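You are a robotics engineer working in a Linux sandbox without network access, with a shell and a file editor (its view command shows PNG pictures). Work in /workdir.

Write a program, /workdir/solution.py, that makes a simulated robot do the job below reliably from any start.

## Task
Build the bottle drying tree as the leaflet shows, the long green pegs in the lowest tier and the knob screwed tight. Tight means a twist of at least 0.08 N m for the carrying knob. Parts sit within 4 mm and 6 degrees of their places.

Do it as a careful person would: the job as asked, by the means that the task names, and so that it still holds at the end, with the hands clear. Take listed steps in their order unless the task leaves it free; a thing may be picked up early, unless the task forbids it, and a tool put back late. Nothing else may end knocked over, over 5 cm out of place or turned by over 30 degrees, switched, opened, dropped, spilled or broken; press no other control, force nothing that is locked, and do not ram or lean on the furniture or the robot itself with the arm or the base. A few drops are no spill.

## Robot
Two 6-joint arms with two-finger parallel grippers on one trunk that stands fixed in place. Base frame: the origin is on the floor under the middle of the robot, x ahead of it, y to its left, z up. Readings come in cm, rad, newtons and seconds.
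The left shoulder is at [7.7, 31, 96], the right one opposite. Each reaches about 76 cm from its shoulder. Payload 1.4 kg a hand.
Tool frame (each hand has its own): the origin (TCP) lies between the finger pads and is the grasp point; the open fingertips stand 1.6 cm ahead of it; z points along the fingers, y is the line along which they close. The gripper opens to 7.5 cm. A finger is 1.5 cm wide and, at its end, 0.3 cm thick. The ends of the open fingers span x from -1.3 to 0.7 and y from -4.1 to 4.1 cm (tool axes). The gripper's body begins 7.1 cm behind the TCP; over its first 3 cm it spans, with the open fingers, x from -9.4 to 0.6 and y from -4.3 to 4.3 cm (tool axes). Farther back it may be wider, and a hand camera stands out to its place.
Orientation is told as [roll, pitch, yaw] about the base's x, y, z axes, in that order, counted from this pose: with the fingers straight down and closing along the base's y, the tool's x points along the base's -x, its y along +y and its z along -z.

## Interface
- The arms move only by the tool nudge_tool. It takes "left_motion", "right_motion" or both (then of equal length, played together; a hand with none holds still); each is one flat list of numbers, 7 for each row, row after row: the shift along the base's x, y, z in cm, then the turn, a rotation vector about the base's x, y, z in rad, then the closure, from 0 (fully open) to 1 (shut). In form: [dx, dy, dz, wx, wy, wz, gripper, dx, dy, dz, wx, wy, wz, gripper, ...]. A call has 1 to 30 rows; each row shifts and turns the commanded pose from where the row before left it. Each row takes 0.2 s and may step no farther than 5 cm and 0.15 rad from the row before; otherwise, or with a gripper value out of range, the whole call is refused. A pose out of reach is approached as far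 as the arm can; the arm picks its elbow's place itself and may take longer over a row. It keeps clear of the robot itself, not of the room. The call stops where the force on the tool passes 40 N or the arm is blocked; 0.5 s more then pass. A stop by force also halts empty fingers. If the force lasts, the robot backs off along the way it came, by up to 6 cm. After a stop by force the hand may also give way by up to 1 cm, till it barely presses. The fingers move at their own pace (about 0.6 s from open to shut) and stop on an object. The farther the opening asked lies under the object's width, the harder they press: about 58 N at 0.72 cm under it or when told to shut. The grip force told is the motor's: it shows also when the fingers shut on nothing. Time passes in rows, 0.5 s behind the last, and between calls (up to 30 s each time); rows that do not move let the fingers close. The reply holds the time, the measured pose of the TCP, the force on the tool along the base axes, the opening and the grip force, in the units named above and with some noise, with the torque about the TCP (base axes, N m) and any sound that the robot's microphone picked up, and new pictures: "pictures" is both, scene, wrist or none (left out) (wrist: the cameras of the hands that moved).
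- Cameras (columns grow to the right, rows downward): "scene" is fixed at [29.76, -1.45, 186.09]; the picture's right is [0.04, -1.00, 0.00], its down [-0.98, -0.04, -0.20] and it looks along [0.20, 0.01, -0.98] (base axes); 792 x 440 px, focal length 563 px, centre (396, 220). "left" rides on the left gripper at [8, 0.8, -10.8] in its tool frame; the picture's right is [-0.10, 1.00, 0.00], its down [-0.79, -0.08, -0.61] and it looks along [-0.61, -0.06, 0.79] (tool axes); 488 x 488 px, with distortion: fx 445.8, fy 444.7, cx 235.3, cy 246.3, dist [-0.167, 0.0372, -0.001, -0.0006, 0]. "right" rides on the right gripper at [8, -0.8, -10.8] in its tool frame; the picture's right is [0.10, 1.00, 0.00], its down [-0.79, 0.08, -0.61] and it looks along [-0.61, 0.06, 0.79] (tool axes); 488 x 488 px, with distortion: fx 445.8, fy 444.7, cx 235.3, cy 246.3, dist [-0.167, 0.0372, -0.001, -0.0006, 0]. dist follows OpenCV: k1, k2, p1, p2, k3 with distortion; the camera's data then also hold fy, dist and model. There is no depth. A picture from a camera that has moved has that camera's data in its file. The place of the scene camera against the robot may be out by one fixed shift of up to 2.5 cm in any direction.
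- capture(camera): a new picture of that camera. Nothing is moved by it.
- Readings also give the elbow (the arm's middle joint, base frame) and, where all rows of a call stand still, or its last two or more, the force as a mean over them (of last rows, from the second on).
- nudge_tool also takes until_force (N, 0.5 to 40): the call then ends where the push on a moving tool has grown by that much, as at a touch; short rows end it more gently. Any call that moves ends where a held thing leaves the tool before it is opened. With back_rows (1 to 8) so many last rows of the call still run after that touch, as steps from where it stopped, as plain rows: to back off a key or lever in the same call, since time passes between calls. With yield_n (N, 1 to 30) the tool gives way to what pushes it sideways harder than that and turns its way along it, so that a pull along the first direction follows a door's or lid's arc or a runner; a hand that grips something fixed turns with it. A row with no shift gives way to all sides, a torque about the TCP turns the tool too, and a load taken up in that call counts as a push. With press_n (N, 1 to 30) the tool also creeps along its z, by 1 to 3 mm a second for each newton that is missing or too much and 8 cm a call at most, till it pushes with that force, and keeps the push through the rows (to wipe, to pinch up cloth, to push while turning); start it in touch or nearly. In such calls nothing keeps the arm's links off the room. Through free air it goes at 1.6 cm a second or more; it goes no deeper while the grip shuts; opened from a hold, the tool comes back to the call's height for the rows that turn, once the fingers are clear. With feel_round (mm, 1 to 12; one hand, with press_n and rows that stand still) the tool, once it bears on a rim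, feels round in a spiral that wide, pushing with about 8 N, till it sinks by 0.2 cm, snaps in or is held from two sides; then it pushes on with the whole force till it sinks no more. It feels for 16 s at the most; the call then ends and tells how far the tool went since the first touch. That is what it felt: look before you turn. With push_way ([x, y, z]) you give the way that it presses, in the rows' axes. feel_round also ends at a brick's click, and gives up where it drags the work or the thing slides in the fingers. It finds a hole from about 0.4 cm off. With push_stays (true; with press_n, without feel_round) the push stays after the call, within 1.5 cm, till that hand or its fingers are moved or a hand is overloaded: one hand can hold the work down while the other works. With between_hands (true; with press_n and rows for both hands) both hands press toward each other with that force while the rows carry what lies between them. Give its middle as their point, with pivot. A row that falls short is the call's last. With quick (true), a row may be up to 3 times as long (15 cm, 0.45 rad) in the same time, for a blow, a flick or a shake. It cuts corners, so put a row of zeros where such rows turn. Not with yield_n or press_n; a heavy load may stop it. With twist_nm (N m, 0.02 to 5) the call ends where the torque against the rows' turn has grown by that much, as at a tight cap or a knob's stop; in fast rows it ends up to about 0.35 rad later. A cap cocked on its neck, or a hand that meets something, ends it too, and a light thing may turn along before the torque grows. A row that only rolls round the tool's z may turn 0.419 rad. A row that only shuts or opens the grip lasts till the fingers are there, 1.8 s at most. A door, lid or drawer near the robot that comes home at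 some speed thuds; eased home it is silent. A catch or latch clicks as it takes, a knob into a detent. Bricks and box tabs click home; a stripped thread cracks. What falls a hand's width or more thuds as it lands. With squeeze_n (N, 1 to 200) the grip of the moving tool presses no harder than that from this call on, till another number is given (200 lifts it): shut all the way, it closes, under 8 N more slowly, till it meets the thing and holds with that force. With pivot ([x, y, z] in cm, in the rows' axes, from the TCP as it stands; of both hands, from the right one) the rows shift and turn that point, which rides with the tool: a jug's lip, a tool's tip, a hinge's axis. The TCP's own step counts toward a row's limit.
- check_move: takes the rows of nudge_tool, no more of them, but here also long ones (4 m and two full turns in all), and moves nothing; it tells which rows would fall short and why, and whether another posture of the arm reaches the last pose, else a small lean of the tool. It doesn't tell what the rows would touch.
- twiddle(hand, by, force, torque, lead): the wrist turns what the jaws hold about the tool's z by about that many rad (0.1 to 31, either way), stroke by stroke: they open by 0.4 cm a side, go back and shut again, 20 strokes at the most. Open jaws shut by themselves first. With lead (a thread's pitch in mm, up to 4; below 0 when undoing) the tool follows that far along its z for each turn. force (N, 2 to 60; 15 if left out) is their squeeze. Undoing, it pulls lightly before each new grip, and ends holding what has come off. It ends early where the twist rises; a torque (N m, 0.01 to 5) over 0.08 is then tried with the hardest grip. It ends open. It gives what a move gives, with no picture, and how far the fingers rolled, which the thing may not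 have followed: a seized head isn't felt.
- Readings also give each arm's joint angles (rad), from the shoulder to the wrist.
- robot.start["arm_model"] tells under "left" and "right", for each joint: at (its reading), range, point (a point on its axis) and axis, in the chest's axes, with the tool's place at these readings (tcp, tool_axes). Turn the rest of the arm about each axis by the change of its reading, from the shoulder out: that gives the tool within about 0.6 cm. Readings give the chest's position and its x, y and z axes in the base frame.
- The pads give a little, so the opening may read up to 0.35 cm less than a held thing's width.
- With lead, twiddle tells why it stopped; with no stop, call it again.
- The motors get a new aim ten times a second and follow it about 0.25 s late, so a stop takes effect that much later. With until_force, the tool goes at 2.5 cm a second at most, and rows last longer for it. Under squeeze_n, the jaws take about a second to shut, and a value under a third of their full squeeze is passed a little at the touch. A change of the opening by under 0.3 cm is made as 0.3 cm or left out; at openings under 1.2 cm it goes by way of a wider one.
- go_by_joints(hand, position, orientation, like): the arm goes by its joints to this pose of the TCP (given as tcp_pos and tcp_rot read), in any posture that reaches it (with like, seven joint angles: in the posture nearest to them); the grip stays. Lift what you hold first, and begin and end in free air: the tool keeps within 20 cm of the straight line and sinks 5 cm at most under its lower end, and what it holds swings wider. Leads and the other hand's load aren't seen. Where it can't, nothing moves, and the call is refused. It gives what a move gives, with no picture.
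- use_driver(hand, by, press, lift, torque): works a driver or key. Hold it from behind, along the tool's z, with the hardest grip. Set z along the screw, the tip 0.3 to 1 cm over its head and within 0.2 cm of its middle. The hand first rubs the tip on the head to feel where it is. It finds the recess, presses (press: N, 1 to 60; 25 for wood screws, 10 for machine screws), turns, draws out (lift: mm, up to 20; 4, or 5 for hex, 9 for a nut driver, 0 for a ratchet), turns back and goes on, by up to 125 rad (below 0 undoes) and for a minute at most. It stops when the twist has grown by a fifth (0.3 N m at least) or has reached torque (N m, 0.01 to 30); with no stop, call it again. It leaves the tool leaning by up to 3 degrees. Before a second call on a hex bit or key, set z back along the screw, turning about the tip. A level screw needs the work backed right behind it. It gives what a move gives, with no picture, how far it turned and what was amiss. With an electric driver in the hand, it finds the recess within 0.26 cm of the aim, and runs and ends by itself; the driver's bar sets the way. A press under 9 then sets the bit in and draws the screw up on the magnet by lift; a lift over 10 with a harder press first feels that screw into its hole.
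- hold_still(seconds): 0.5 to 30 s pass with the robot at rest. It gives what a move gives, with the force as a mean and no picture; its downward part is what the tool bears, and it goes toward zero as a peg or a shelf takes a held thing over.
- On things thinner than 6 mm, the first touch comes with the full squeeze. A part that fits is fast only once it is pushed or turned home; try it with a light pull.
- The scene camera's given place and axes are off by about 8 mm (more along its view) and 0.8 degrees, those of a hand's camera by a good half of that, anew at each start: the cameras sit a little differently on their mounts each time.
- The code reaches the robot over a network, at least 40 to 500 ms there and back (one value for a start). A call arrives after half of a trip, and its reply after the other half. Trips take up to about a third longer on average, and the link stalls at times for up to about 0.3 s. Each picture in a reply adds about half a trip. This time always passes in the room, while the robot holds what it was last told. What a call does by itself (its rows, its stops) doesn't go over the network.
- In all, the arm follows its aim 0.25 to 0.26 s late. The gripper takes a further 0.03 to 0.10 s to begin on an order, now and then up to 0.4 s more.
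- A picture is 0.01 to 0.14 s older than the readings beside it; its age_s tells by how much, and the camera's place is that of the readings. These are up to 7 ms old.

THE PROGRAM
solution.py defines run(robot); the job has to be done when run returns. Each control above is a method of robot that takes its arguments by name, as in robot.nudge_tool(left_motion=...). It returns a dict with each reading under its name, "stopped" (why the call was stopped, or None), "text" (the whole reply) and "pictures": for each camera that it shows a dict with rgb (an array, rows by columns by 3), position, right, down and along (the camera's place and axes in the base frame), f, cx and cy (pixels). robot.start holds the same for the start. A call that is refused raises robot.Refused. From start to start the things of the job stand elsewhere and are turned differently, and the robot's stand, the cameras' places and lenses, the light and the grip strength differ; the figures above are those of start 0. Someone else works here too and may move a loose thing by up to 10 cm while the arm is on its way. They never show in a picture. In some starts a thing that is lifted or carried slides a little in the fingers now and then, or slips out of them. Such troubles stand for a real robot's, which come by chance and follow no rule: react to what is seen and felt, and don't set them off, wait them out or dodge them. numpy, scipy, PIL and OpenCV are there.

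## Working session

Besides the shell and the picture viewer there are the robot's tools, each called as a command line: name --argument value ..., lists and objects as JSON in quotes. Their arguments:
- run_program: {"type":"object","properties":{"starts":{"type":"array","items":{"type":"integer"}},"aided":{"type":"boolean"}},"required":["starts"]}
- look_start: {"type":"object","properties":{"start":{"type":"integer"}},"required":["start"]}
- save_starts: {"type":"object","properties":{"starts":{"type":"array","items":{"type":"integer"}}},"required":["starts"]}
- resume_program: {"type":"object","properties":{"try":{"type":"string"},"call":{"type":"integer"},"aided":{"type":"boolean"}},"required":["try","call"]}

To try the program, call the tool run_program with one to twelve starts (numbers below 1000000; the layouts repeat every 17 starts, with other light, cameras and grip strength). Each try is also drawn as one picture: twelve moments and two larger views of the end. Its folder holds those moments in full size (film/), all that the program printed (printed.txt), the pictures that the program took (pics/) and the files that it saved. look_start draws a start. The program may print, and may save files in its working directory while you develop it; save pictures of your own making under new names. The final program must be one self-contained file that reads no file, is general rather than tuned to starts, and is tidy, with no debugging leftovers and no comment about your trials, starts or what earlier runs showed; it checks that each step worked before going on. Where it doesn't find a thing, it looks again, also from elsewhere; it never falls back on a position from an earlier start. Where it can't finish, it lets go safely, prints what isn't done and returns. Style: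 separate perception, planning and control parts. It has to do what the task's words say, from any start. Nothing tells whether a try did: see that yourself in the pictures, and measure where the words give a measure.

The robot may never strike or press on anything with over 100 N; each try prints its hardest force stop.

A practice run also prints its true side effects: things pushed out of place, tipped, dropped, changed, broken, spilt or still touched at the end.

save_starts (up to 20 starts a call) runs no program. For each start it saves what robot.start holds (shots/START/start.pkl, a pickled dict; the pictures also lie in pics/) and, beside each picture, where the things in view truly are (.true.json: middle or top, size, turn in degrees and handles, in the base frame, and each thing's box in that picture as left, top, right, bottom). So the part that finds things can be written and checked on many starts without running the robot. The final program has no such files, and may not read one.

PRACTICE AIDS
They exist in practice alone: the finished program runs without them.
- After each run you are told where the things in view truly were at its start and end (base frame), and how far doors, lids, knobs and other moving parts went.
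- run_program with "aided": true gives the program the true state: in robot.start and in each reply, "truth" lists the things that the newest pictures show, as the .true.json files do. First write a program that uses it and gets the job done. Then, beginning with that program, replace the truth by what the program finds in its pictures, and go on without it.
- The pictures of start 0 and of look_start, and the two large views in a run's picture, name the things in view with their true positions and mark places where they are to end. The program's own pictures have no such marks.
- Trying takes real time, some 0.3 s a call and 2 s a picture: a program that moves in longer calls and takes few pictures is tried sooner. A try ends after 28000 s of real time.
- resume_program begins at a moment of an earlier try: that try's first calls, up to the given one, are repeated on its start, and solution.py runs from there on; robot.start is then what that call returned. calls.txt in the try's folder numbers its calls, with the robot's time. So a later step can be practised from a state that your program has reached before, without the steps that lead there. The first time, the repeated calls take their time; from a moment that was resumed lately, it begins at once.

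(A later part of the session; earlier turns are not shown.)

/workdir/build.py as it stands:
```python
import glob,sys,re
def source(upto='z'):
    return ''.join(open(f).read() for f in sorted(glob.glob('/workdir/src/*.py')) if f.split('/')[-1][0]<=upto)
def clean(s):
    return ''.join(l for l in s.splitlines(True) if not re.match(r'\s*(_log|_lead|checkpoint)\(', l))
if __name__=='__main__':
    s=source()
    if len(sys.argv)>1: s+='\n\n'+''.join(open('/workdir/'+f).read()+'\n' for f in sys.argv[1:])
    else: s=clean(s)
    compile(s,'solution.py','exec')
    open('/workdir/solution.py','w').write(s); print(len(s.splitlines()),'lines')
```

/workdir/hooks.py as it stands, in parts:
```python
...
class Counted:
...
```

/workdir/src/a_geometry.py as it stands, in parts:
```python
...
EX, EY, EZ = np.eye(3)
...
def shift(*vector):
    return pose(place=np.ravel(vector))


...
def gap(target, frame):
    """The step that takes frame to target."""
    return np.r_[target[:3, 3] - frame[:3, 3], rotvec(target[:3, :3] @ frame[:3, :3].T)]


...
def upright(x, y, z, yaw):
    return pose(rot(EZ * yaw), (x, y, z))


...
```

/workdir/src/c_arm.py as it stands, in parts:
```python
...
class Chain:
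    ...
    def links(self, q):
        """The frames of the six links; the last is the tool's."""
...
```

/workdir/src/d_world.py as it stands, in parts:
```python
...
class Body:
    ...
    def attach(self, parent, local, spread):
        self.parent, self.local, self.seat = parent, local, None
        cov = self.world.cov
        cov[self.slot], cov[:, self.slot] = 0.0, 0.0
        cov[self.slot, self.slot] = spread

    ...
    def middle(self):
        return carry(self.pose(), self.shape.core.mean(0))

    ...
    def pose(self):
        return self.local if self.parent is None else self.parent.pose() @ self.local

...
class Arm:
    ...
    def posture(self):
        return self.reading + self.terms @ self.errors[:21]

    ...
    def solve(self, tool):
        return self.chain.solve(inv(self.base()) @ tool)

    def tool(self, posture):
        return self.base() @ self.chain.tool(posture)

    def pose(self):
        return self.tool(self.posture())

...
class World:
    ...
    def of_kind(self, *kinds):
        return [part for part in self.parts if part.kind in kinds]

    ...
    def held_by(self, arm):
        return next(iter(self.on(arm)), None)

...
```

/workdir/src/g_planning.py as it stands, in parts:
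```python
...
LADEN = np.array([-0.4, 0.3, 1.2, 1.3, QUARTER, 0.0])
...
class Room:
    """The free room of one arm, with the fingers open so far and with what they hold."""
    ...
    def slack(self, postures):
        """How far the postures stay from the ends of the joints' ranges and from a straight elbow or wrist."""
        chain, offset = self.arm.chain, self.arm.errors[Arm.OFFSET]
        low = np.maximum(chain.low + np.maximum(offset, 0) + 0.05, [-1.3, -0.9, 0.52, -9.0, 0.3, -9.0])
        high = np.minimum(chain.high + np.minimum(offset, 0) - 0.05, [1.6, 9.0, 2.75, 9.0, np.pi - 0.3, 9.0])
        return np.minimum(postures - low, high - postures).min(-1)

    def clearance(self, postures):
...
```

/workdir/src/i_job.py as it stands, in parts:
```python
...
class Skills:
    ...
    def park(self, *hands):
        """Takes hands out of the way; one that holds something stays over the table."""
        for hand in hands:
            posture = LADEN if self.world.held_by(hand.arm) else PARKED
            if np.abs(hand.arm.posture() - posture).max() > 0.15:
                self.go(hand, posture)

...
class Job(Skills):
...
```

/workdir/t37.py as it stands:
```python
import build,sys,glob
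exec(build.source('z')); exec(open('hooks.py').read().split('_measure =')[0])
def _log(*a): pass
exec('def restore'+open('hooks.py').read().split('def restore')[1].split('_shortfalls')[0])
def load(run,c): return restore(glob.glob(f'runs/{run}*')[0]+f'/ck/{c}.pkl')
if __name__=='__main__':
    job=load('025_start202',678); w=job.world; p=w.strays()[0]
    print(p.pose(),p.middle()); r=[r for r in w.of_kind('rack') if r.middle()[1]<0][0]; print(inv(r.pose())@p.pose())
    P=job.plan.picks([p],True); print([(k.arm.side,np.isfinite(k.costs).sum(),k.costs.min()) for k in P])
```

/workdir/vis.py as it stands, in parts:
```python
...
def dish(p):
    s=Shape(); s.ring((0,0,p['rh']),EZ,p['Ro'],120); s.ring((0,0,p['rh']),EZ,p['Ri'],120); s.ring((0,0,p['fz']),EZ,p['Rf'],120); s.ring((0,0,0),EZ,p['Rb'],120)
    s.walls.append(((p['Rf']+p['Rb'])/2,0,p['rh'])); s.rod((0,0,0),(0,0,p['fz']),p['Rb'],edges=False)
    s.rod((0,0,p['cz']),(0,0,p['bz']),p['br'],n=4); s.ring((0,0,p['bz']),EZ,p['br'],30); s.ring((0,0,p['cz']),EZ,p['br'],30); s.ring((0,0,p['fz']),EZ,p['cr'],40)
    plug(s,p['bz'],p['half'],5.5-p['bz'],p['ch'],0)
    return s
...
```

```bash
cd /workdir && sed -n '/DROP 176/,/INSPECTED 195/p' runs/026_start211/log.txt | grep "green9" | cut -c1-120; cat > t40.py <<'E'
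from t37 import *
for run,c in (('026_start207',214),('026_start210',387)):
    job=load(run,c); w=job.world; arm=w.arms['left']; p=w.held_by(arm); q=arm.posture()
    for loaded in (True,False):
        room=Room(w,arm,arm.opening,loaded=loaded)
        ups=arm.solve(np.array([shift(EZ*u)@arm.pose() for u in range(0,16,2)])); backs=arm.solve(np.array([arm.pose()@shift(-EZ*u) for u in range(0,16,2)]))
        print(run,loaded,'up',room.clearance(ups),room.slack(ups),'back',room.clearance(backs),room.slack(backs),room.clearance(LADEN[None]))
    print(q,p.middle(),p.pose()[:3,2],arm.pose()[:3,2])
E
OMP_NUM_THREADS=1 python3 t40.py; grep -A1 "TEXT 625" runs/026_start208/log.txt | cut -c1-400; sed -n '/DROP 458/,/TROUBLE 625/p' runs/026_start208/log.txt | grep -v "^   c\|^seen\|^reh\|CHECK\|view" | tail -8 | cut -c1-140
```

```text
DROP 176 green9 row 7 at [ 52.97 -25.04  96.1 ]
LOSE 177 green9 [ 55.83 -26.34  90.43]
ADOPT 181 green9 1.74 [ 45.2  -24.8   77.67] [-0.97  0.26  0.  ] False
   c181 green9       ok  sh0.79 q0.95 t1.00 s1.6 mm[-8.1 -3.5  3.7] deg[-1.5 -6.1  2. ]
   c183 green9       ok  sh0.60 q0.93 t1.00 s1.5 mm[ 0.2  0.3 -4.2] deg[-0.3  0.1 -0.1]
   view green9 1.71
   c185 green9       ok  sh0.74 q0.93 t1.00 s6.0 mm[-0.3  1.3 -2.4] deg[ 8.1  4.  10. ]
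   view green9 1.67
   c187 green9       ok  sh0.67 q0.95 t1.00 s8.2 mm[ 0.3  0.2 -0.1] deg[0.4 0.8 1.1]
   view green9 1.67
   c191 green9       ok  sh0.82 q0.96 t1.00 s2.8 mm[-0.1 -0.5 -0.1] deg[ 2.7 -1.1 -0.2]
   view green9 1.73
   c193 green9       ok  sh0.72 q0.80 t0.99 s0.9 mm[0.  0.  0.2] deg[0.1 0.5 0.4]
   view green9 1.59
   c195 green9       ok  sh0.82 q0.94 t1.00 s0.3 mm[-0.  -0.1 -0.2] deg[ 0.2 -0.2 -0.1]
   view green9 1.74
INSPECTED 195 green9 needed 2 misses 0 [ 45.28 -25.08  77.7 ] [-0.94  0.34 -0.  ]
026_start207 True up [0.86 0.85 1.53 2.94 3.46 4.   4.   4.  ] [0.3  0.34 0.38 0.43 0.48 0.54 0.6  0.67] back [0.86 0.63 0.6  1.65 3.04 4.   4.   4.  ] [0.3  0.3  0.3  0.32 0.34 0.37 0.4  0.44] [4.]
026_start207 False up [1.81 2.27 2.79 4.   4.   4.   4.   4.  ] [0.3  0.34 0.38 0.43 0.48 0.54 0.6  0.67] back [1.81 3.32 4.   4.   4.   4.   4.   4.  ] [0.3  0.3  0.3  0.32 0.34 0.37 0.4  0.44] [4.]
[-0.33  0.14  2.45  0.04  1.09 -0.44] [43.09 33.33 81.69] [-0.96  0.29  0.02] [ 0.57 -0.29 -0.77]
026_start210 True up [1.21 0.95 0.67 1.61 1.71 2.52 3.9  4.  ] [0.08 0.08 0.08 0.08 0.08 0.08 0.08 0.07] back [1.21 1.13 1.7  2.9  3.62 4.   4.   4.  ] [0.08 0.1  0.13 0.16 0.18 0.21 0.24 0.28] [4.]
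026_start210 False up [1.79 0.95 0.67 1.61 1.71 2.52 3.9  4.  ] [0.08 0.08 0.08 0.08 0.08 0.08 0.08 0.07] back [1.79 1.13 1.7  2.9  3.62 4.   4.   4.  ] [0.08 0.1  0.13 0.16 0.18 0.21 0.24 0.28] [4.]
[ 0.6   0.57  2.12  0.09  2.   -1.93] [46.84 16.89 78.62] [-0.81 -0.59 -0.  ] [ 0.51  0.16 -0.85]
TEXT 625 nudge_tool ["left hand out of reach, approached as far as the arm can: row 20 (row 20: the arm would meet the robot's body; short by 1.5 cm and 0.0 rad)"]
TROUBLE 625 the left arm didn't get there: out of reach
BRING white (np.float64(0.08), 'white13', 'right', 10)
REACH white13 [ 0.77 -0.84  0.47]
ENTER white13 0 [-0.4   0.26 -6.43]
BOTTOM [-0.58 -0.1   0.5 ] 0.4121346937712912 True
SEATED white13 True top tier [ 0.09 -0.1  -0.72  1.58 -0.69 -0.01]
BRING knob (np.float64(3.52), 'knob18', 'left', 55)
TEXT 625 nudge_tool ["left hand out of reach, approached as far as the arm can: row 20 (row 20: the arm would meet the robot's body; short b
TROUBLE 625 the left arm didn't get there: out of reach
```

```bash
cd /workdir && sed -n '/BRING knob/,/STROKE/p' runs/026_start208/log.txt | grep -v "^   c\|^seen\|^reh\|CHECK\|view" | cut -c1-130; cat > t40.py <<'E'
from t37 import *
job=load('026_start208',625); w=job.world; arm=w.arms['left']; print(arm.posture(),arm.pose()[:3,3],w.of_kind('knob')[0].middle(),w.dish.middle(), w.arms['right'].posture())
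for a in w.arms.values(): print([l[:3,3].round() for l in a.chain.links(a.reading)])
E
OMP_NUM_THREADS=1 python3 t40.py; grep -h "meet the robot" runs/*/log.txt | wc -l
```

```text
BRING knob (np.float64(3.52), 'knob18', 'left', 55)
TEXT 625 nudge_tool ["left hand out of reach, approached as far as the arm can: row 20 (row 20: the arm would meet the robot's bod
TROUBLE 625 the left arm didn't get there: out of reach
BRING knob (np.float64(3.59), 'knob18', 'left', 55)
TEXT 631 nudge_tool ["left hand out of reach, approached as far as the arm can: row 20 (row 20: the arm would meet the robot's bod
TROUBLE 631 the left arm didn't get there: out of reach
BRING knob (np.float64(3.62), 'knob18', 'left', 55)
TEXT 637 nudge_tool ["left hand out of reach, approached as far as the arm can: row 20 (row 20: the arm would meet the robot's bod
TROUBLE 637 the left arm didn't get there: out of reach
BRING knob (np.float64(3.72), 'knob18', 'left', 55)
TEXT 643 nudge_tool ["left hand out of reach, approached as far as the arm can: row 20 (row 20: the arm would meet the robot's bod
TROUBLE 643 the left arm didn't get there: out of reach
BRING knob (np.float64(4.26), 'knob18', 'left', 54)
TEXT 649 nudge_tool ["left hand out of reach, approached as far as the arm can: row 19 (row 19: the arm would meet the robot's bod
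TROUBLE 649 the left arm didn't get there: out of reach
BRING knob (np.float64(3.97), 'knob18', 'right', 35)
REACH knob18 [-0.17 -0.75 -0.46]
DOWN knob18 [ 56.16 -22.48  -0.  ] 4.353408482428142e-06
BRING knob (np.float64(0.82), 'knob18', 'right', 40)
REACH knob18 [-3.74  0.48  1.51]
DROP 679 knob18 row 3 at [ 59.25 -16.98  87.09]
TROUBLE 679 dropped on purpose
LOSE 680 knob18 [ 59.39 -17.03  85.55]
ADOPT 682 knob18 1.44 [ 84.4  -60.8   75.65] [-0.23  0.85  0.47] False
INSPECTED 688 knob18 needed 2 misses 3 [ 84.39 -60.39  75.58] [-0.38  0.82  0.43]
LOSE 688 knob18 [ 84.98 -61.67  74.9 ]
INSPECTED 691 tier15 needed 0 misses 0 [48.49 -0.24 87.72] [ 0.   -0.01  1.  ]
ADOPT 696 knob18 1.38 [ 56.4  -16.8   76.04] [-0.26  0.97 -0.  ] False
INSPECTED 700 knob18 needed 0 misses 0 [ 56.29 -16.93  76.1 ] [-0.28  0.96 -0.  ]
STRAY 701 [('knob18', 'table')] (np.float64(7.0), 'knob18', 'right', 120, 4.34)
REACH knob18 [-1.74 -0.09 -2.32]
TROUBLE 709 there is no place to put the knob down
DOWN knob18 [ 57.1  -37.48   2.17] 90.0
STRAY 722 [('knob18', 'table')] (np.float64(5.07), 'knob18', 'right', 108, 4.34)
REACH knob18 [-1.12  1.04 -1.03]
DOWN knob18 [ 57.19 -38.01   2.17] 90.0
STRAY 739 [('knob18', 'table')] (np.float64(5.11), 'knob18', 'right', 108, 4.34)
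REACH knob18 [-0.07 -0.44 -0.37]
DOWN knob18 [ 57.1  -37.48   2.17] 90.0
STRAY 756 [('knob18', 'table')] (np.float64(5.12), 'knob18', 'right', 108, 4.34)
REACH knob18 [-1.63  0.15 -1.2 ]
DOWN knob18 [ 57.46 -36.48   2.17] 90.0
STRAY 773 [('knob18', 'table')] (np.float64(4.76), 'knob18', 'right', 104, 4.34)
REACH knob18 [-0.86  0.68 -2.97]
DOWN knob18 [ 54.69 -36.95   2.17] 90.0
STRAY 790 [('knob18', 'table')] (np.float64(4.39), 'knob18', 'right', 100, 4.34)
REACH knob18 [-2.02 -0.15 -0.07]
DOWN knob18 [ 54.96 -36.48   2.17] 90.0
STRAY 807 [('knob18', 'table')] (np.float64(6.01), 'knob18', 'right', 95, 4.34)
REACH knob18 [-3.42  2.3  -7.21]
ENTER knob18 0 [ 0.19  0.12 -2.98]
BOTTOM [ 0.04  0.61 11.26] 1.1861288903760672 True
SEATED knob18 True top tier [ 0.04  0.07 11.17 -0.15  0.35 -0.  ]
STROKE right 75.0 50.0 0.16740207059364567
[1.26 0.95 1.25 0.13 2.14 0.51] [ 29.68 -24.98  83.18] [ 33.79 -28.8   75.43] [48.81 -0.24 75.85] [-0.7   0.01  1.5   1.3   1.57 -0.01]
[array([ 6., 30., 96.]), array([ 7., 28., 96.]), array([ 13.,   8., 112.]), array([ 20., -15., 102.]), array([ 21., -20.,  97.]), array([ 31., -26.,  84.])]
[array([  6., -30.,  96.]), array([  8., -31.,  96.]), array([  7., -31., 122.]), array([ 26., -47., 130.]), array([ 29., -49., 123.]), array([ 31., -51., 107.])]
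5
```

```bash
cd /workdir && cat > x6.py <<'E'
import re
def run(robot):
    job = Job(Counted(robot)); w = job.world; job.park(*job.hands); rnd = np.random.default_rng(0); out = []
    w.area = 0; w.kit = w.kit[:1]; w.dish.attach(w.table, upright(90, 0, 0, 0), 0.0)
    for n in range(500):
        hand = job.hands[n % 2]; arm = hand.arm; room = Room(w, arm, 7.5)
        while True:
            q = rnd.uniform([-1.3 if n % 5 == 0 else 0.5, -0.9, 0.52, -1.5, 0.3, -2], [1.6, 2.0, 2.75, 1.5, 2.84, 2])
            Q = np.linspace(arm.reading, q, 31)[1:]
            if room.slack(q) > 0 and room.clearance(q[None])[0] > 0.25 and room.clearance(Q).min() > 0.25: break
        T = arm.chain.tool(Q); rows = [gap(b, a) for a, b in zip([hand.aim, *T[:-1]], T)]
        try: text = robot.check_move(**{arm.side + '_motion': [float(v) for r in rows for v in (*r, 0)]})['text']
        except robot.Refused as e: text = 'refused ' + str(e)
        out.append((arm.side, Q, text))
    pickle.dump(out, open('keep.pkl', 'wb'))
E
python3 build.py hooks.py x6.py
```

```text
2510 lines
```

run_program --starts '[208]' --aided true

```text
start 208: the program ran to its end; ended at 123 s after 502 calls; force stops 0; side effects: none; picture: runs/027_start208/film.png
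truly, at the start (base frame, cm): drip dish middle [44.1, 0.5, 76.7], turned -174.0 degrees; tree tier middle [56.7, 24.9, 78.7], turned 0.0 degrees; long bottle peg middle [46.2, -27.8, 81.3], turned -89.0 degrees; long bottle peg middle [46.1, -23.2, 81.3], turned -89.0 degrees; long bottle peg middle [43.3, 31.6, 81.3], turned -73.0 degrees; long bottle peg middle [44.6, 27.3, 81.3], turned -73.0 degrees; tree tier middle [61.4, 47.1, 78.7], turned 108.0 degrees; short bottle peg middle [41.4, -27.9, 79.5], turned -89.0 degrees; short bottle peg middle [41.3, -23.3, 79.5], turned -89.0 degrees; short bottle peg middle [41.2, -18.7, 79.5], turned -89.0 degrees; short bottle peg middle [46.0, -18.6, 79.5], turned -89.0 degrees; top tier middle [59.9, -31.9, 78.4], turned -172.0 degrees; short bottle peg middle [41.4, 21.4, 79.5], turned -73.0 degrees; short bottle peg middle [40.0, 25.8, 79.5], turned -73.0 degrees; short bottle peg middle [38.7, 30.2, 79.5], turned -73.0 degrees; short bottle peg middle [46.0, 22.9, 79.5], turned -73.0 degrees
truly, at the end (base frame, cm): drip dish middle [44.1, 0.5, 76.7], turned -174.0 degrees; tree tier middle [56.7, 24.9, 78.7], turned 0.0 degrees; long bottle peg middle [46.2, -27.8, 81.3], turned -89.0 degrees; long bottle peg middle [46.1, -23.2, 81.3], turned -89.0 degrees; long bottle peg middle [43.3, 31.6, 81.3], turned -73.0 degrees; long bottle peg middle [44.6, 27.3, 81.3], turned -73.0 degrees; tree tier middle [61.4, 47.1, 78.7], turned 108.0 degrees; short bottle peg middle [41.4, -27.9, 79.5], turned -89.0 degrees; short bottle peg middle [41.3, -23.3, 79.5], turned -89.0 degrees; short bottle peg middle [41.2, -18.7, 79.5], turned -89.0 degrees; short bottle peg middle [46.0, -18.6, 79.5], turned -89.0 degrees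; top tier middle [59.9, -31.9, 78.4], turned -172.0 degrees; short bottle peg middle [41.4, 21.4, 79.5], turned -73.0 degrees; short bottle peg middle [40.0, 25.8, 79.5], turned -73.0 degrees; short bottle peg middle [38.7, 30.2, 79.5], turned -73.0 degrees; short bottle peg middle [46.0, 22.9, 79.5], turned -73.0 degrees
```

```bash
cd /workdir && python3 - <<'E'
import pickle,glob,re,collections
K=pickle.load(open(glob.glob('runs/027*')[0]+'/keep.pkl','rb'))
C=collections.Counter(re.sub(r'[-\d.]+','N',t)[:140].replace('left','S').replace('right','S') for s,Q,t in K)
for k,v in C.most_common(8): print(v,k)
print(next(t for s,Q,t in K if 'body' in t)[:700])
E
```

```text
461 every row is in reach
5 S hand would fall short: row N (row N: the arm would meet the robot's body; short by N cm and N rad; no clear posture reaches the last p
4 S hand would fall short: row N, N, N (row N: the arm would meet the robot's body; short by N cm and N rad; no clear posture reaches the l
4 S hand would fall short: row N, N (row N: the arm would meet the robot's body; short by N cm and N rad; no clear posture reaches the last
3 S hand would fall short: row N, N (row N: the arm would meet the robot's body; short by N cm and N rad; another posture of the arm reache
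3 S hand would fall short: row N (row N: the arm would meet the robot's body; short by N cm and N rad; no clear posture reaches the last po
2 S hand would fall short: row N, N, N, N, N, N (row N: the arm would meet the robot's body; short by N cm and N rad; no clear posture reac
2 S hand would fall short: row N, N, N, N (row N: the arm would meet the robot's body; short by N cm and N rad; no clear posture reaches th
left hand would fall short: row 25, 26, 27, 28, 29, 30 (row 25: the arm would meet the robot's body; short by 3.1 cm and 0.105 rad; no clear posture reaches the last pose from here; it does with the tool turned by [0.14, -0.157, 0.157] rad about the base axes)
```

```bash
cd /workdir && python3 build.py && wc -l solution.py src/*.py && cat build.py && cat ed.py
```

```text
2389 lines
  2389 solution.py
   134 src/a_geometry.py
   239 src/b_parts.py
   109 src/c_arm.py
   284 src/d_world.py
   366 src/e_vision.py
   178 src/f_stock.py
   137 src/g_planning.py
   256 src/g_planning2.py
   174 src/h_control.py
   532 src/i_job.py
  4798 total
import glob,sys,re
def source(upto='z'):
    return ''.join(open(f).read() for f in sorted(glob.glob('/workdir/src/*.py')) if f.split('/')[-1][0]<=upto)
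def clean(s):
    return ''.join(l for l in s.splitlines(True) if not re.match(r'\s*(_log|_lead|checkpoint)\(', l))
if __name__=='__main__':
    s=source()
    if len(sys.argv)>1: s+='\n\n'+''.join(open('/workdir/'+f).read()+'\n' for f in sys.argv[1:])
    else: s=clean(s)
    compile(s,'solution.py','exec')
    open('/workdir/solution.py','w').write(s); print(len(s.splitlines()),'lines')
def sub(path, a, b, n=1):
    s=open(path).read(); assert s.count(a)>=1, (path,a); assert n!=1 or s.count(a)==1,(path,a,s.count(a)); open(path,'w').write(s.replace(a,b))
def between(path, a, b, new):
    s=open(path).read(); i=s.index(a); j=s.index(b,i) if b else len(s); open(path,'w').write(s[:i]+new+s[j:])
J='src/i_job.py'
```

```bash
cd /workdir && cat src/g_planning.py
```

```text
# =============================================================================
# Planning 1: clearance, routes and viewpoints
# =============================================================================

PARKED = np.array([-0.7, 0.0, 1.5, 1.3, QUARTER, 0.0])
LADEN = np.array([-0.4, 0.3, 1.2, 1.3, QUARTER, 0.0])
ROUTE_MARGIN, ARMS_APART = 2.5, 3.0
JOINT_REACH = np.array([60.0, 65.0, 45.0, 28.0, 20.0, 15.0])


def balls_of(solids):
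    """Balls that stand in for a part's solids."""
    rows = []
    for frame, half in zip(solids.frames, solids.halves):
        end = frame[:3, 2] * max(half[2] - 0.6 * half[0], 0.0)
        rows.append(ball_row(frame[:3, 3] - end, frame[:3, 3] + end, half[0], int(2 * half[2] / max(half[0], 1.0)) + 1))
    return np.vstack(rows)


class Room:
    """The free room of one arm, with the fingers open so far and with what they hold."""

    def __init__(self, world, arm, opening, without=(), loaded=True):
        self.arm, load = arm, world.held_by(arm)
        other = next(each for each in world.arms.values() if each is not arm)
        self.obstacles = world.solids([load, *without]) + world.furniture() + other.solids().grown(ARMS_APART)
        finger = FINGER_BALLS + [0.0, opening / 2, 0.0, 0.0]
        self.balls = dict(LINK_BALLS)
        self.balls[5] = np.vstack([finger, finger * [1, -1, 1, 1], PALM_BALLS,
                                   [*carry(arm.camera.local, -1.4 * EZ), 1.8]])
        if load is not None and loaded:
            self.balls[5] = np.r_[self.balls[5], balls_of(load.shape.solids.moved(load.local))]
        self.radii = np.concatenate([balls[:, 3] for balls in self.balls.values()])

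    def slack(self, postures):
        """How far the postures stay from the ends of the joints' ranges and from a straight elbow or wrist."""
        chain, offset = self.arm.chain, self.arm.errors[Arm.OFFSET]
        low = np.maximum(chain.low + np.maximum(offset, 0) + 0.05, [-1.3, -0.9, 0.52, -9.0, 0.3, -9.0])
        high = np.minimum(chain.high + np.minimum(offset, 0) - 0.05, [1.6, 9.0, 2.75, 9.0, np.pi - 0.3, 9.0])
        return np.minimum(postures - low, high - postures).min(-1)

    def clearance(self, postures):
        links = self.arm.base() @ np.array(self.arm.chain.links(postures))
        centres = np.concatenate([self.balls[k][:, :3] @ links[k, :, :3, :3].swapaxes(1, 2) + links[k, :, None, :3, 3]
                                  for k in self.balls], 1)
        hand = len(self.balls[5])
        upper = (centres[:, -hand:] - links[1, :, None, :3, 3]) @ links[1, :, :3, :3]
        upper[..., 2] -= np.clip(upper[..., 2], -8.0, UPPER_ARM)
        own = np.linalg.norm(upper, axis=2) - self.radii[-hand:] - 5.0
        return np.minimum(self.obstacles.clearance(centres, self.radii).min(1), own.min(1))

    def costs(self, tools, least):
        """For runs of tool poses (n x k x 4 x 4): how awkward each run is; infinite where it can't be made."""
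        postures = self.arm.solve(tools)
        slack, last = self.slack(postures).min(1), postures[:, -1]
        gaps = np.where(slack > 0, np.inf, -np.inf)
        for stage in (postures[:, -1:], postures[:, :-1]):
            fine = gaps > least
            if stage[fine].size:
                gaps[fine] = np.minimum(gaps[fine], self.clearance(stage[fine].reshape(-1, 6)).reshape(fine.sum(), -1).min(1))
        ease = 0.5 * (last[:, 4] - QUARTER) ** 2 + 0.15 * last[:, 5] ** 2 + 4.0 * np.maximum(last[:, 0] - 0.85, 0)
        tightness = 1.5 * np.exp(-np.maximum(slack, 0) / 0.12) + 2.0 * np.exp(-np.maximum(gaps - least, 0) / 0.6)
        return np.where(gaps > least, ease + tightness, np.inf)

    def route(self, goal):
        """Postures that lead from where the arm is to the goal, straight in the joints from each to the next."""
        ends = np.array([self.arm.posture(), goal])
        end_gaps = self.clearance(ends)

        def free(a, b):
            between = np.linspace(a, b, int(np.abs(b - a) @ JOINT_REACH / 1.5) + 2)
            away = np.linalg.norm((between[:, None] - ends) * JOINT_REACH, axis=2)
            needed = np.minimum((end_gaps - 0.3 + 0.15 * away).min(1), ROUTE_MARGIN)
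            return (self.clearance(between) > needed).all()

        if free(*ends):
            return [goal]
        random, tools = np.random.default_rng(1), self.arm.tool(ends)
        lifted = self.arm.solve(np.array([shift(EZ * up) @ tool @ shift(-EZ * back) for tool in tools
                                          for up in (0.0, 4.0, 9.0, 16.0, 26.0) for back in (0.0, 4.0, 9.0, 16.0) if up + back]))
        for count, width in ((120, 1.0), (400, 1.7)):
            drawn = np.linspace(*ends, count) + width * (random.normal(size=(count, 6)) * [0.25, 0.3, 0.3, 0.3, 0.3, 0.4]
                                                         - [0.0, 0.2, 0.0, 0.0, 0.0, 0.0])
            nodes = np.r_[lifted, drawn, [PARKED]]
            nodes = nodes[self.slack(nodes) > 0]
            path = shortest_way(np.r_[ends, nodes[self.clearance(nodes) > min(ROUTE_MARGIN, end_gaps.min() + 0.5)]], free)
            if path is not None:
                return list(path)
        return None


def shortest_way(nodes, free):
    """The postures after the first on the shortest way to the second; legs are checked only when they are needed."""
    lengths = np.linalg.norm((nodes[:, None] - nodes) * JOINT_REACH, axis=2)
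    lengths, checked = 8.0 + lengths + lengths ** 2 / 200, set()
    for _ in range(len(nodes) * 3):
        before = dijkstra(lengths, indices=1, return_predecessors=True)[1]
        path = [0]
        while path[-1] > 1 or len(path) == 1:
            path.append(before[path[-1]])
        if path[-1] != 1:
            break
        for a, b in zip(path, path[1:]):
            if (a, b) not in checked and not free(nodes[a], nodes[b]):
                lengths[a, b] = lengths[b, a] = np.inf
                break
            checked.add((a, b))
        else:
            return nodes[path[1:]]
    return None


def viewpoints(world, arm, marks, distances, elevations, rolls=(0.0, -0.5, 0.5, -1.0, 1.0)):
    """Postures from which the hand's camera has the marks clear of the fingers, their costs, and the ways to the eye."""
    mount = arm.camera.local
    ray = mount[:3, :3] @ unit([0.0, -0.27, 1.0])
    azimuth, elevation = (grid.ravel() for grid in np.meshgrid(np.arange(24) * np.pi / 12, np.radians(elevations)))
    way, roll, distance = (grid.ravel() for grid in np.meshgrid(np.arange(len(azimuth)), rolls, distances))
    sights = turns(2, azimuth) @ turns(1, elevation - QUARTER)
    rotations, eyes = sights[way] @ turns(2, roll) @ FINGERS_DOWN @ aligning(ray, EZ), sights[way, :, 2] * distance[:, None]
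    tools = poses(rotations, marks.mean(0) + eyes - rotations @ mount[:3, 3])
    costs = Room(world, arm, arm.opening).costs(tools[:, None], ROUTE_MARGIN + 0.5)
    fine = np.isfinite(costs)
    blockers = sum((each.solids() for each in world.arms.values() if each is not arm), world.solids())
    for k in np.unique(way[fine]):
        costs[way == k] += 4 * blockers.hide(marks + 1.2 * sights[k, :, 2], marks.mean(0) + min(distances) * sights[k, :, 2]).mean()
    return arm.solve(tools[fine]), costs[fine], eyes[fine]


def watching_post(world, arm, marks, other_eye):
    """A posture from which the hand's camera sees the marks well, across the other eye's line of sight; or None."""
    postures, costs, eyes = viewpoints(world, arm, marks, (23.0, 28.0, 34.0, 42.0), (10, 20, 30, 40, 50, 65), (0.0, -0.6, 0.6, -1.2, 1.2))
    costs = costs + 0.06 * np.linalg.norm(eyes, axis=1) + 0.1 * np.abs(postures - arm.posture()).sum(1)
    costs += 1.5 * (unit(eyes) @ unit(other_eye - marks.mean(0))) ** 2
    return postures[costs.argmin()] if len(postures) else None
```

```bash
cd /workdir && cat src/g_planning2.py
```

```text
# =============================================================================
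# Planning 2: grasps, and what to do next
# =============================================================================

TURN_COUNT, STAND_OFF, HOVER, LIFT, EASY = 36, 8.0, 3.0, 4.0, 1.3
WORKPLACE, LONGEST_STROKE = np.array([49.0, 0.0]), np.radians(75)


class Grips:
    """The ways to grip a round stretch of a part: tool poses (slant x turn) in the part's frame, and their costs.

    `slants` holds the slants in degrees for each distance of the grip from the TCP toward the fingertips. A part whose ends
    are alike may be taken `flipped`, and with a `dip` the fingertips go down till they touch what it lies on."""

    def __init__(self, handle, width, opening, best_slant, slants, flipped=np.eye(4), dip=0.0):
        self.handle, self.width, self.opening, self.flipped, self.dip = handle, width, opening, flipped, dip
        self.central = not handle[:2, 3].any()
        backs, slants = np.array([(back, np.radians(slant)) for back in slants for slant in slants[back]]).T
        rows = poses(turns(1, -slants) @ FINGERS_DOWN, np.zeros(3)) @ poses(np.eye(3), -backs[:, None] * EZ)
        self.tools = handle @ spins(2 * np.pi, TURN_COUNT) @ rows[:, None]
        self.costs = (2.0 * (slants - np.radians(best_slant)) ** 2 + 1.5 * backs)[:, None]


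Pick = collections.namedtuple("Pick", "arm part grips costs")
Grasp = collections.namedtuple("Grasp", "cost arm part grips tool")
Fitting = collections.namedtuple("Fitting", "symmetry depth grips other_grips")


def tier_fitting():
    column = shift(EZ * 6.4), 2 * COLUMN_RADIUS, 6.0, 30
    sockets = [Grips(mouth @ shift(-EZ * 0.6), 2 * SOCKET_OUTER, 3.6, 0, {0.0: range(-110, 111, 10)}) for mouth in MOUTHS]
    return Fitting(4, PLUG_HEIGHT, Grips(*column, {0.0: range(15, 76, 5), 0.9: range(55, 77, 3)}),
                   [Grips(*column, {0.0: range(-110, 131, 5), 0.9: range(55, 120, 3)}), *sockets])


def knob_fitting():
    head = shift(EZ * 2.5), 2 * KNOB_RADIUS, 6.3, 35
    return Fitting(TURN_COUNT, STUD_HEIGHT, Grips(*head, {0.0: range(15, 66, 5), 0.9: range(48, 63, 2)}),
                   [Grips(*head, {0.0: range(-175, 181, 5), 0.9: range(48, 181, 4)})])


def peg_fitting(length):
    across = [*range(-100, -49, 10), *range(50, 101, 10)]
    slants = {0.0: range(-100, 101, 10), 0.85: across, 1.1: across, 1.35: across}
    return Fitting(TURN_COUNT, SOCKET_DEPTH, Grips(shift(EZ * (length - 2.0)), 2 * PEG_RADIUS, 2.8, 8, {0.0: range(-5, 41, 5)}),
                   [Grips(shift(EZ * height), 2 * PEG_RADIUS, 2.3, 20, slants, flipped, 0.45)
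                    for height in (length - 2.5, length / 2) for flipped in (np.eye(4), pose(rot(EX * np.pi), EZ * length))])


FITTINGS = {"tier": tier_fitting(), "top tier": tier_fitting(), "knob": knob_fitting(),
            **{kind: peg_fitting(length) for kind, length in PEG_LENGTHS.items()}}
TURNING_GRIPS = Grips(shift(EZ * 6.5), 2 * COLUMN_RADIUS, 5.4, 30, {0.0: range(15, 76, 5)})
SCREWING_GRIPS = Grips(shift(EZ * 2.5), 2 * KNOB_RADIUS, 5.9, 50, {0.0: range(30, 76, 5)})


def runs_to(tools, lift):
    """For each tool pose: the way back along its fingers, the way along the lift, and itself."""
    tools = tools.reshape(-1, 4, 4)
    return np.stack([tools @ shift(-EZ * STAND_OFF * share) for share in (1.0, 0.5)]
                    + [shift(lift * share) @ tools for share in (1.0, 0.5) if np.any(lift)] + [tools], 1)


def arc(pivot, tools, angle, shares, drift):
    """Where tool poses get to (n x shares x 4 x 4) as they turn about the upright through the pivot, which drifts."""
    return np.stack([shift(pivot + share * drift) @ spin(EZ * angle * share) @ shift(-pivot) @ tools.reshape(-1, 4, 4)
                     for share in shares], 1)


def cheapest(options):
    return min((option for option in options if option and np.isfinite(option[0])), key=lambda option: option[0], default=None)


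class Planner:
    """Chooses parts, grasps and places. After setbacks it chooses more loosely, so as not to try the same again."""

    def __init__(self, world):
        self.world, self.setbacks, self.random = world, 0, np.random.default_rng(2)

    def wanted(self):
        """What the leaflet asks for next: the kind of part, what it goes on, and its seats there. None at the end."""
        world, tiers = self.world, self.world.tiers()
        for level, tier in enumerate(tiers):
            if world.free_seats(tier):
                return "white" if level else "green", tier, world.free_seats(tier)
        if not tiers:
            return STACK[0], world.dish, [DISH_SEAT]
        return None if any(part.kind == "knob" for part in world.tree()) else (STACK[len(tiers)], tiers[-1], [TIER_SEAT])

    # ----- grasps -----

    def _costs(self, arm, grips, frame, without, lift, least=0.25, slants=slice(None)):
        """For each grasp, the cost of having it on a part at the frame, with the ways in and out."""
        costs, room = np.full(grips.tools.shape[:2], np.inf), Room(self.world, arm, grips.opening, without, loaded=False)
        costs[slants] = room.costs(runs_to(frame @ grips.tools[slants], lift), least).reshape(-1, TURN_COUNT)
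        return costs

    def _grasp(self, arm, part, grips, costs):
        costs = costs + grips.costs + 0.3 * self.setbacks * self.random.random(costs.shape)
        return Grasp(costs.min(), arm, part, grips, grips.flipped @ grips.tools[np.unravel_index(costs.argmin(), costs.shape)])

    def picks(self, parts, anyhow=False):
        """How the arms can take the parts: by the usual grips, or anyhow."""
        least = 0.25 - 0.1 * self.setbacks * anyhow
        picks = [Pick(arm, part, grips, self._costs(arm, grips, shift(grips.dip * EZ) @ part.pose() @ grips.flipped, [part], LIFT * EZ, least))
                 for arm in self.world.arms.values() for part in parts
                 for grips in (FITTINGS[part.kind].other_grips if anyhow else [FITTINGS[part.kind].grips])]
        return [pick for pick in picks if np.isfinite(pick.costs).any()]

    def transfer(self, picks, base, seats):
        """The grasp that most easily gets a part into one of the seats, or None."""
        groups, grasps = collections.defaultdict(list), []
        for pick in picks:
            groups[pick.arm, pick.grips] += [pick] if pick.grips.central else []
        for (arm, grips), group in groups.items():
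            for seat in seats if group else ():
                symmetry, depth = FITTINGS[group[0].part.kind][:2]
                frame, slants = base.pose() @ seat, np.isfinite([pick.costs for pick in group]).any((0, 2))
                costs = self._costs(arm, grips, frame, [], frame[:3, 2] * (depth + HOVER), slants=slants)
                costs = np.min([np.roll(costs, roll, 1) for roll in range(0, TURN_COUNT, TURN_COUNT // symmetry)], 0)
                grasps += [self._grasp(arm, pick.part, grips, pick.costs + costs - 0.05 * len(group)) for pick in group]
        return cheapest(grasps)

    def seating(self, part, grips, base, seats):
        """Of the seats, and the turns in which the held part fits them, the easiest; None if none can be reached."""
        symmetry, depth = FITTINGS[part.kind][:2]
        room, options = Room(self.world, part.parent, grips.opening, loaded=False), []
        for seat in seats:
            ways = seat @ spins(2 * np.pi, symmetry)
            costs = room.costs(runs_to(base.pose() @ ways @ inv(part.local), (base.pose() @ seat)[:3, 2] * (depth + HOVER)), 0.0)
            options.append((costs.min(), ways[costs.argmin()]))
        return cheapest(options) and cheapest(options)[1]

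    # ----- bringing things within easy reach -----

    @staticmethod
    def _stances(part, held, lying):
        """Poses in which to let go of a held part, and their costs: upright or leaning so little that it rights itself,
        or lying with its foot toward the robot."""
        if lying:
            rests = tipped(part.kind, 116 if "tier" in part.kind else 90) @ spins(2 * np.pi, min(FITTINGS[part.kind].symmetry, 12))
            stances = poses(turns(2, np.radians([-40, -20, 0, 20, 40])), np.zeros(3))[:, None] @ rests
            return stances.reshape(-1, 4, 4), 0.0
        leans, steeper = np.radians([0.0, 8.0, 15.0]), unit(cross(held[2, :3], -EZ))
        stances = spins(2 * np.pi, 24)[:, None] @ np.array([part.shape.resting(rot(steeper * lean)) for lean in leans])
        return stances.reshape(-1, 4, 4), np.tile(12 * leans, 24)

    def spot(self, arm, part, held, grips, lying):
        """A free place at which the arm can put a part down and take it again: (cost, pose), or None."""
        world, (low, high), table = self.world, self.world.area, self.world.table.pose()
        places = np.array([(x, y, 0.0) for x in np.arange(low[0], high[0] + 1, 2.5) for y in np.arange(low[1] - 6, high[1] + 7, 2.5)])
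        size = 7.0 if lying else 0.65 * part.shape.girth
        gaps = world.solids([part]).clearance(carry(table, places) + 2 * EZ, np.array(size), 6.0)
        away = np.linalg.norm((places - arm.chain.root)[:, :2], axis=1)
        costs = (0.1 * (away - 52.0)) ** 2 - 0.2 * gaps + 0.02 * np.linalg.norm((places - part.pose()[:3, 3])[:, :2], axis=1)
        fine = (gaps > 2.0) & (np.linalg.norm(places[:, :2] - WORKPLACE, axis=1) > DISH_RADIUS + 8.0)
        room, (stances, extra) = Room(world, arm, grips.opening, [part], loaded=False), self._stances(part, held, lying)
        options, usual = [], FITTINGS[part.kind].grips
        for index in sorted(np.flatnonzero(fine), key=costs.__getitem__)[:30]:
            frames = table @ shift(places[index]) @ stances
            awkward = room.costs(runs_to(shift(2 * grips.dip * EZ) @ frames @ inv(held), LIFT * EZ), 0.25) + extra
            if np.isfinite(awkward.min()):
                frame = frames[awkward.argmin()]
                again = 0.0 if lying else (self._costs(arm, usual, table @ righted(inv(table) @ frame), [part], LIFT * EZ) + usual.costs).min()
                options.append((costs[index] + 0.5 * awkward.min() + again, frame))
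                if len(options) > 5:
                    break
        return cheapest(options)

    def fetching(self, picks):
        """The grasp with which a part is best stood in a handier place or, if it has fallen over, laid there; or None."""
        grasps = [self._grasp(arm, part, grips, np.where(np.arange(len(costs))[:, None] == slant, costs, np.inf))
                  for arm, part, grips, costs in picks for slant in np.flatnonzero(np.isfinite(costs).any(1))]
        for lying in (False, True):
            suited = [grasp for grasp in grasps if (grasp.part.pose()[2, 2] < 0.9 if lying else
                                                    grasp.part.kind not in PEG_LENGTHS and grasp.tool[2, 2] < 0.1)]
            for grasp in sorted(suited, key=lambda grasp: grasp.cost)[:24]:
                if self.spot(grasp.arm, grasp.part, inv(grasp.tool), grasp.grips, lying):
                    return grasp
        return None

    def salvage(self):
        """The grasp with which a stray part is best taken to the tree, a rack or a free place; or None."""
        world, wanted, picks = self.world, self.wanted(), self.picks(self.world.strays(), anyhow=True)
        pegs = [pick for pick in picks if pick.part.kind in PEG_LENGTHS]
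        grasps = [self.transfer(pegs, rack, world.free_seats(rack)) for rack in world.of_kind("rack")]
        grasps.append(wanted and self.transfer([pick for pick in picks if pick.part.kind == wanted[0]], *wanted[1:]))
        return cheapest(grasps) or self.fetching(picks)

    # ----- moving the tree -----

    def way_home(self):
        """The free, straight shift that brings the tree nearest to where both arms work well."""
        dish = self.world.dish
        here = dish.pose()[:3, 3]
        others = self.world.solids([part for part in self.world.parts if part.rests_on(dish)])
        goals = np.array([(*(WORKPLACE + [x, y]), here[2]) for x in np.arange(0.0, 16.0) for y in np.arange(-9.0, 10.0)] + [here])
        rim = DISH_RADIUS * spins(2 * np.pi, 48)[:, :3, 0] + DISH_RIM * EZ
        gaps = others.clearance(np.linspace(here, goals, 9)[:, :, None] + rim, np.zeros(1)).min(2)
        fine = (gaps >= min(gaps[0, 0], 2.5) - 0.1).all(0) & (goals[:, 0] > min(self.world.area[0][0] + 2.0, here[0] - 0.1))
        costs = np.linalg.norm(goals[:, :2] - WORKPLACE, axis=1) + 0.3 * np.linalg.norm(goals - here, axis=1)
        return goals[np.where(fine, costs, np.inf).argmin()] - here

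    def turn_for(self, choose, present):
        """The turn of the tree after which `choose` gives the easiest grasp; 0 if none is much better than the present one."""
        dish, options = self.world.dish, [present and (present.cost - 1.0, 0.0), (1e3, 0.0)]
        for angle in np.radians([30, -30, 45, -45, 60, -60, 90, -90, 120, -120, 150, -150, 180]):
            with dish.supposed(dish.local @ spin(EZ * angle)):
                then = choose()
            options.append(then and (then.cost + 0.3 * abs(angle), angle))
            if abs(angle) > 0.7 and cheapest(options)[0] < 0.3 * abs(angle) + 0.5:
                break
        return cheapest(options)[1]

    def turning(self, angle, drift):
        """The grasp on the uppermost tier that serves best to turn and shift the tree so, or None."""
        world, dish, tier, grips = self.world, self.world.dish, self.world.tiers()[-1], TURNING_GRIPS
        frame, tree, grasps = tier.pose(), [part for part in world.parts if part.rests_on(dish)], []
        for arm in world.arms.values():
            costs = self._costs(arm, grips, frame, [tier], np.zeros(3))
            with dish.supposed(shift(drift) @ dish.local @ spin(EZ * angle)):
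                costs += self._costs(arm, grips, tier.pose(), [tier], np.zeros(3))
            fine = np.isfinite(costs)
            if fine.any():
                runs = arc(frame[:3, 3], frame @ grips.tools[fine], angle, np.linspace(0, 1, 13)[1:-1], drift)
                costs[fine] += Room(world, arm, grips.width, tree).costs(runs, 0.8)
            grasps.append(self._grasp(arm, tier, grips, costs))
        return cheapest(grasps)

    # ----- screwing -----

    def free_turn(self, arm, pivot, tool, without):
        """How far the tool can turn clockwise about the upright through the pivot."""
        angles = np.arange(1, 22) * np.radians(5)
        room = Room(self.world, arm, SCREWING_GRIPS.opening, without, loaded=False)
        fine = room.costs(runs_to(arc(pivot, tool, -1.0, angles, np.zeros(3)), np.zeros(3)), 0.25) < 1.5 * EASY
        return np.r_[0.0, angles][np.cumprod(fine).sum()]

    def stroke(self, knob):
        """The grasp that has the knob in view and turns it well, however the pegs stand, and how far; or None."""
        world, grips, frame, options = self.world, SCREWING_GRIPS, knob.pose(), []
        marks, blockers = carry(frame, knob.shape.points[::7] + 0.2 * EZ), world.solids([knob])
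        for arm in world.arms.values():
            costs = np.zeros(grips.tools.shape[:2])
            for angle in np.arange(4) * QUARTER / 4:
                with world.dish.supposed(world.dish.local @ spin(EZ * angle)):
                    costs = np.maximum(costs, self._costs(arm, grips, frame, [knob], np.zeros(3)))
            ring = np.array([np.roll(costs, steps, 1) for steps in range(int(LONGEST_STROKE * TURN_COUNT / (2 * np.pi)) + 2)])
            ring = np.where(np.cumprod(ring < 1.5 * EASY, 0), ring, 4.0)
            costs = np.where(ring[3] < 4.0, ring.mean(0), np.inf)
            fine = np.isfinite(costs)
            costs[fine] += [3.0 * blockers.hide(marks, eye).mean() for eye in (frame @ grips.tools[fine] @ arm.camera.local)[:, :3, 3]]
            options.append(self._grasp(arm, knob, grips, costs))
        grasp = cheapest(options)
        return grasp and (grasp, min(self.free_turn(grasp.arm, frame[:3, 3], frame @ grasp.tool, [knob]) - 0.05, LONGEST_STROKE))
```

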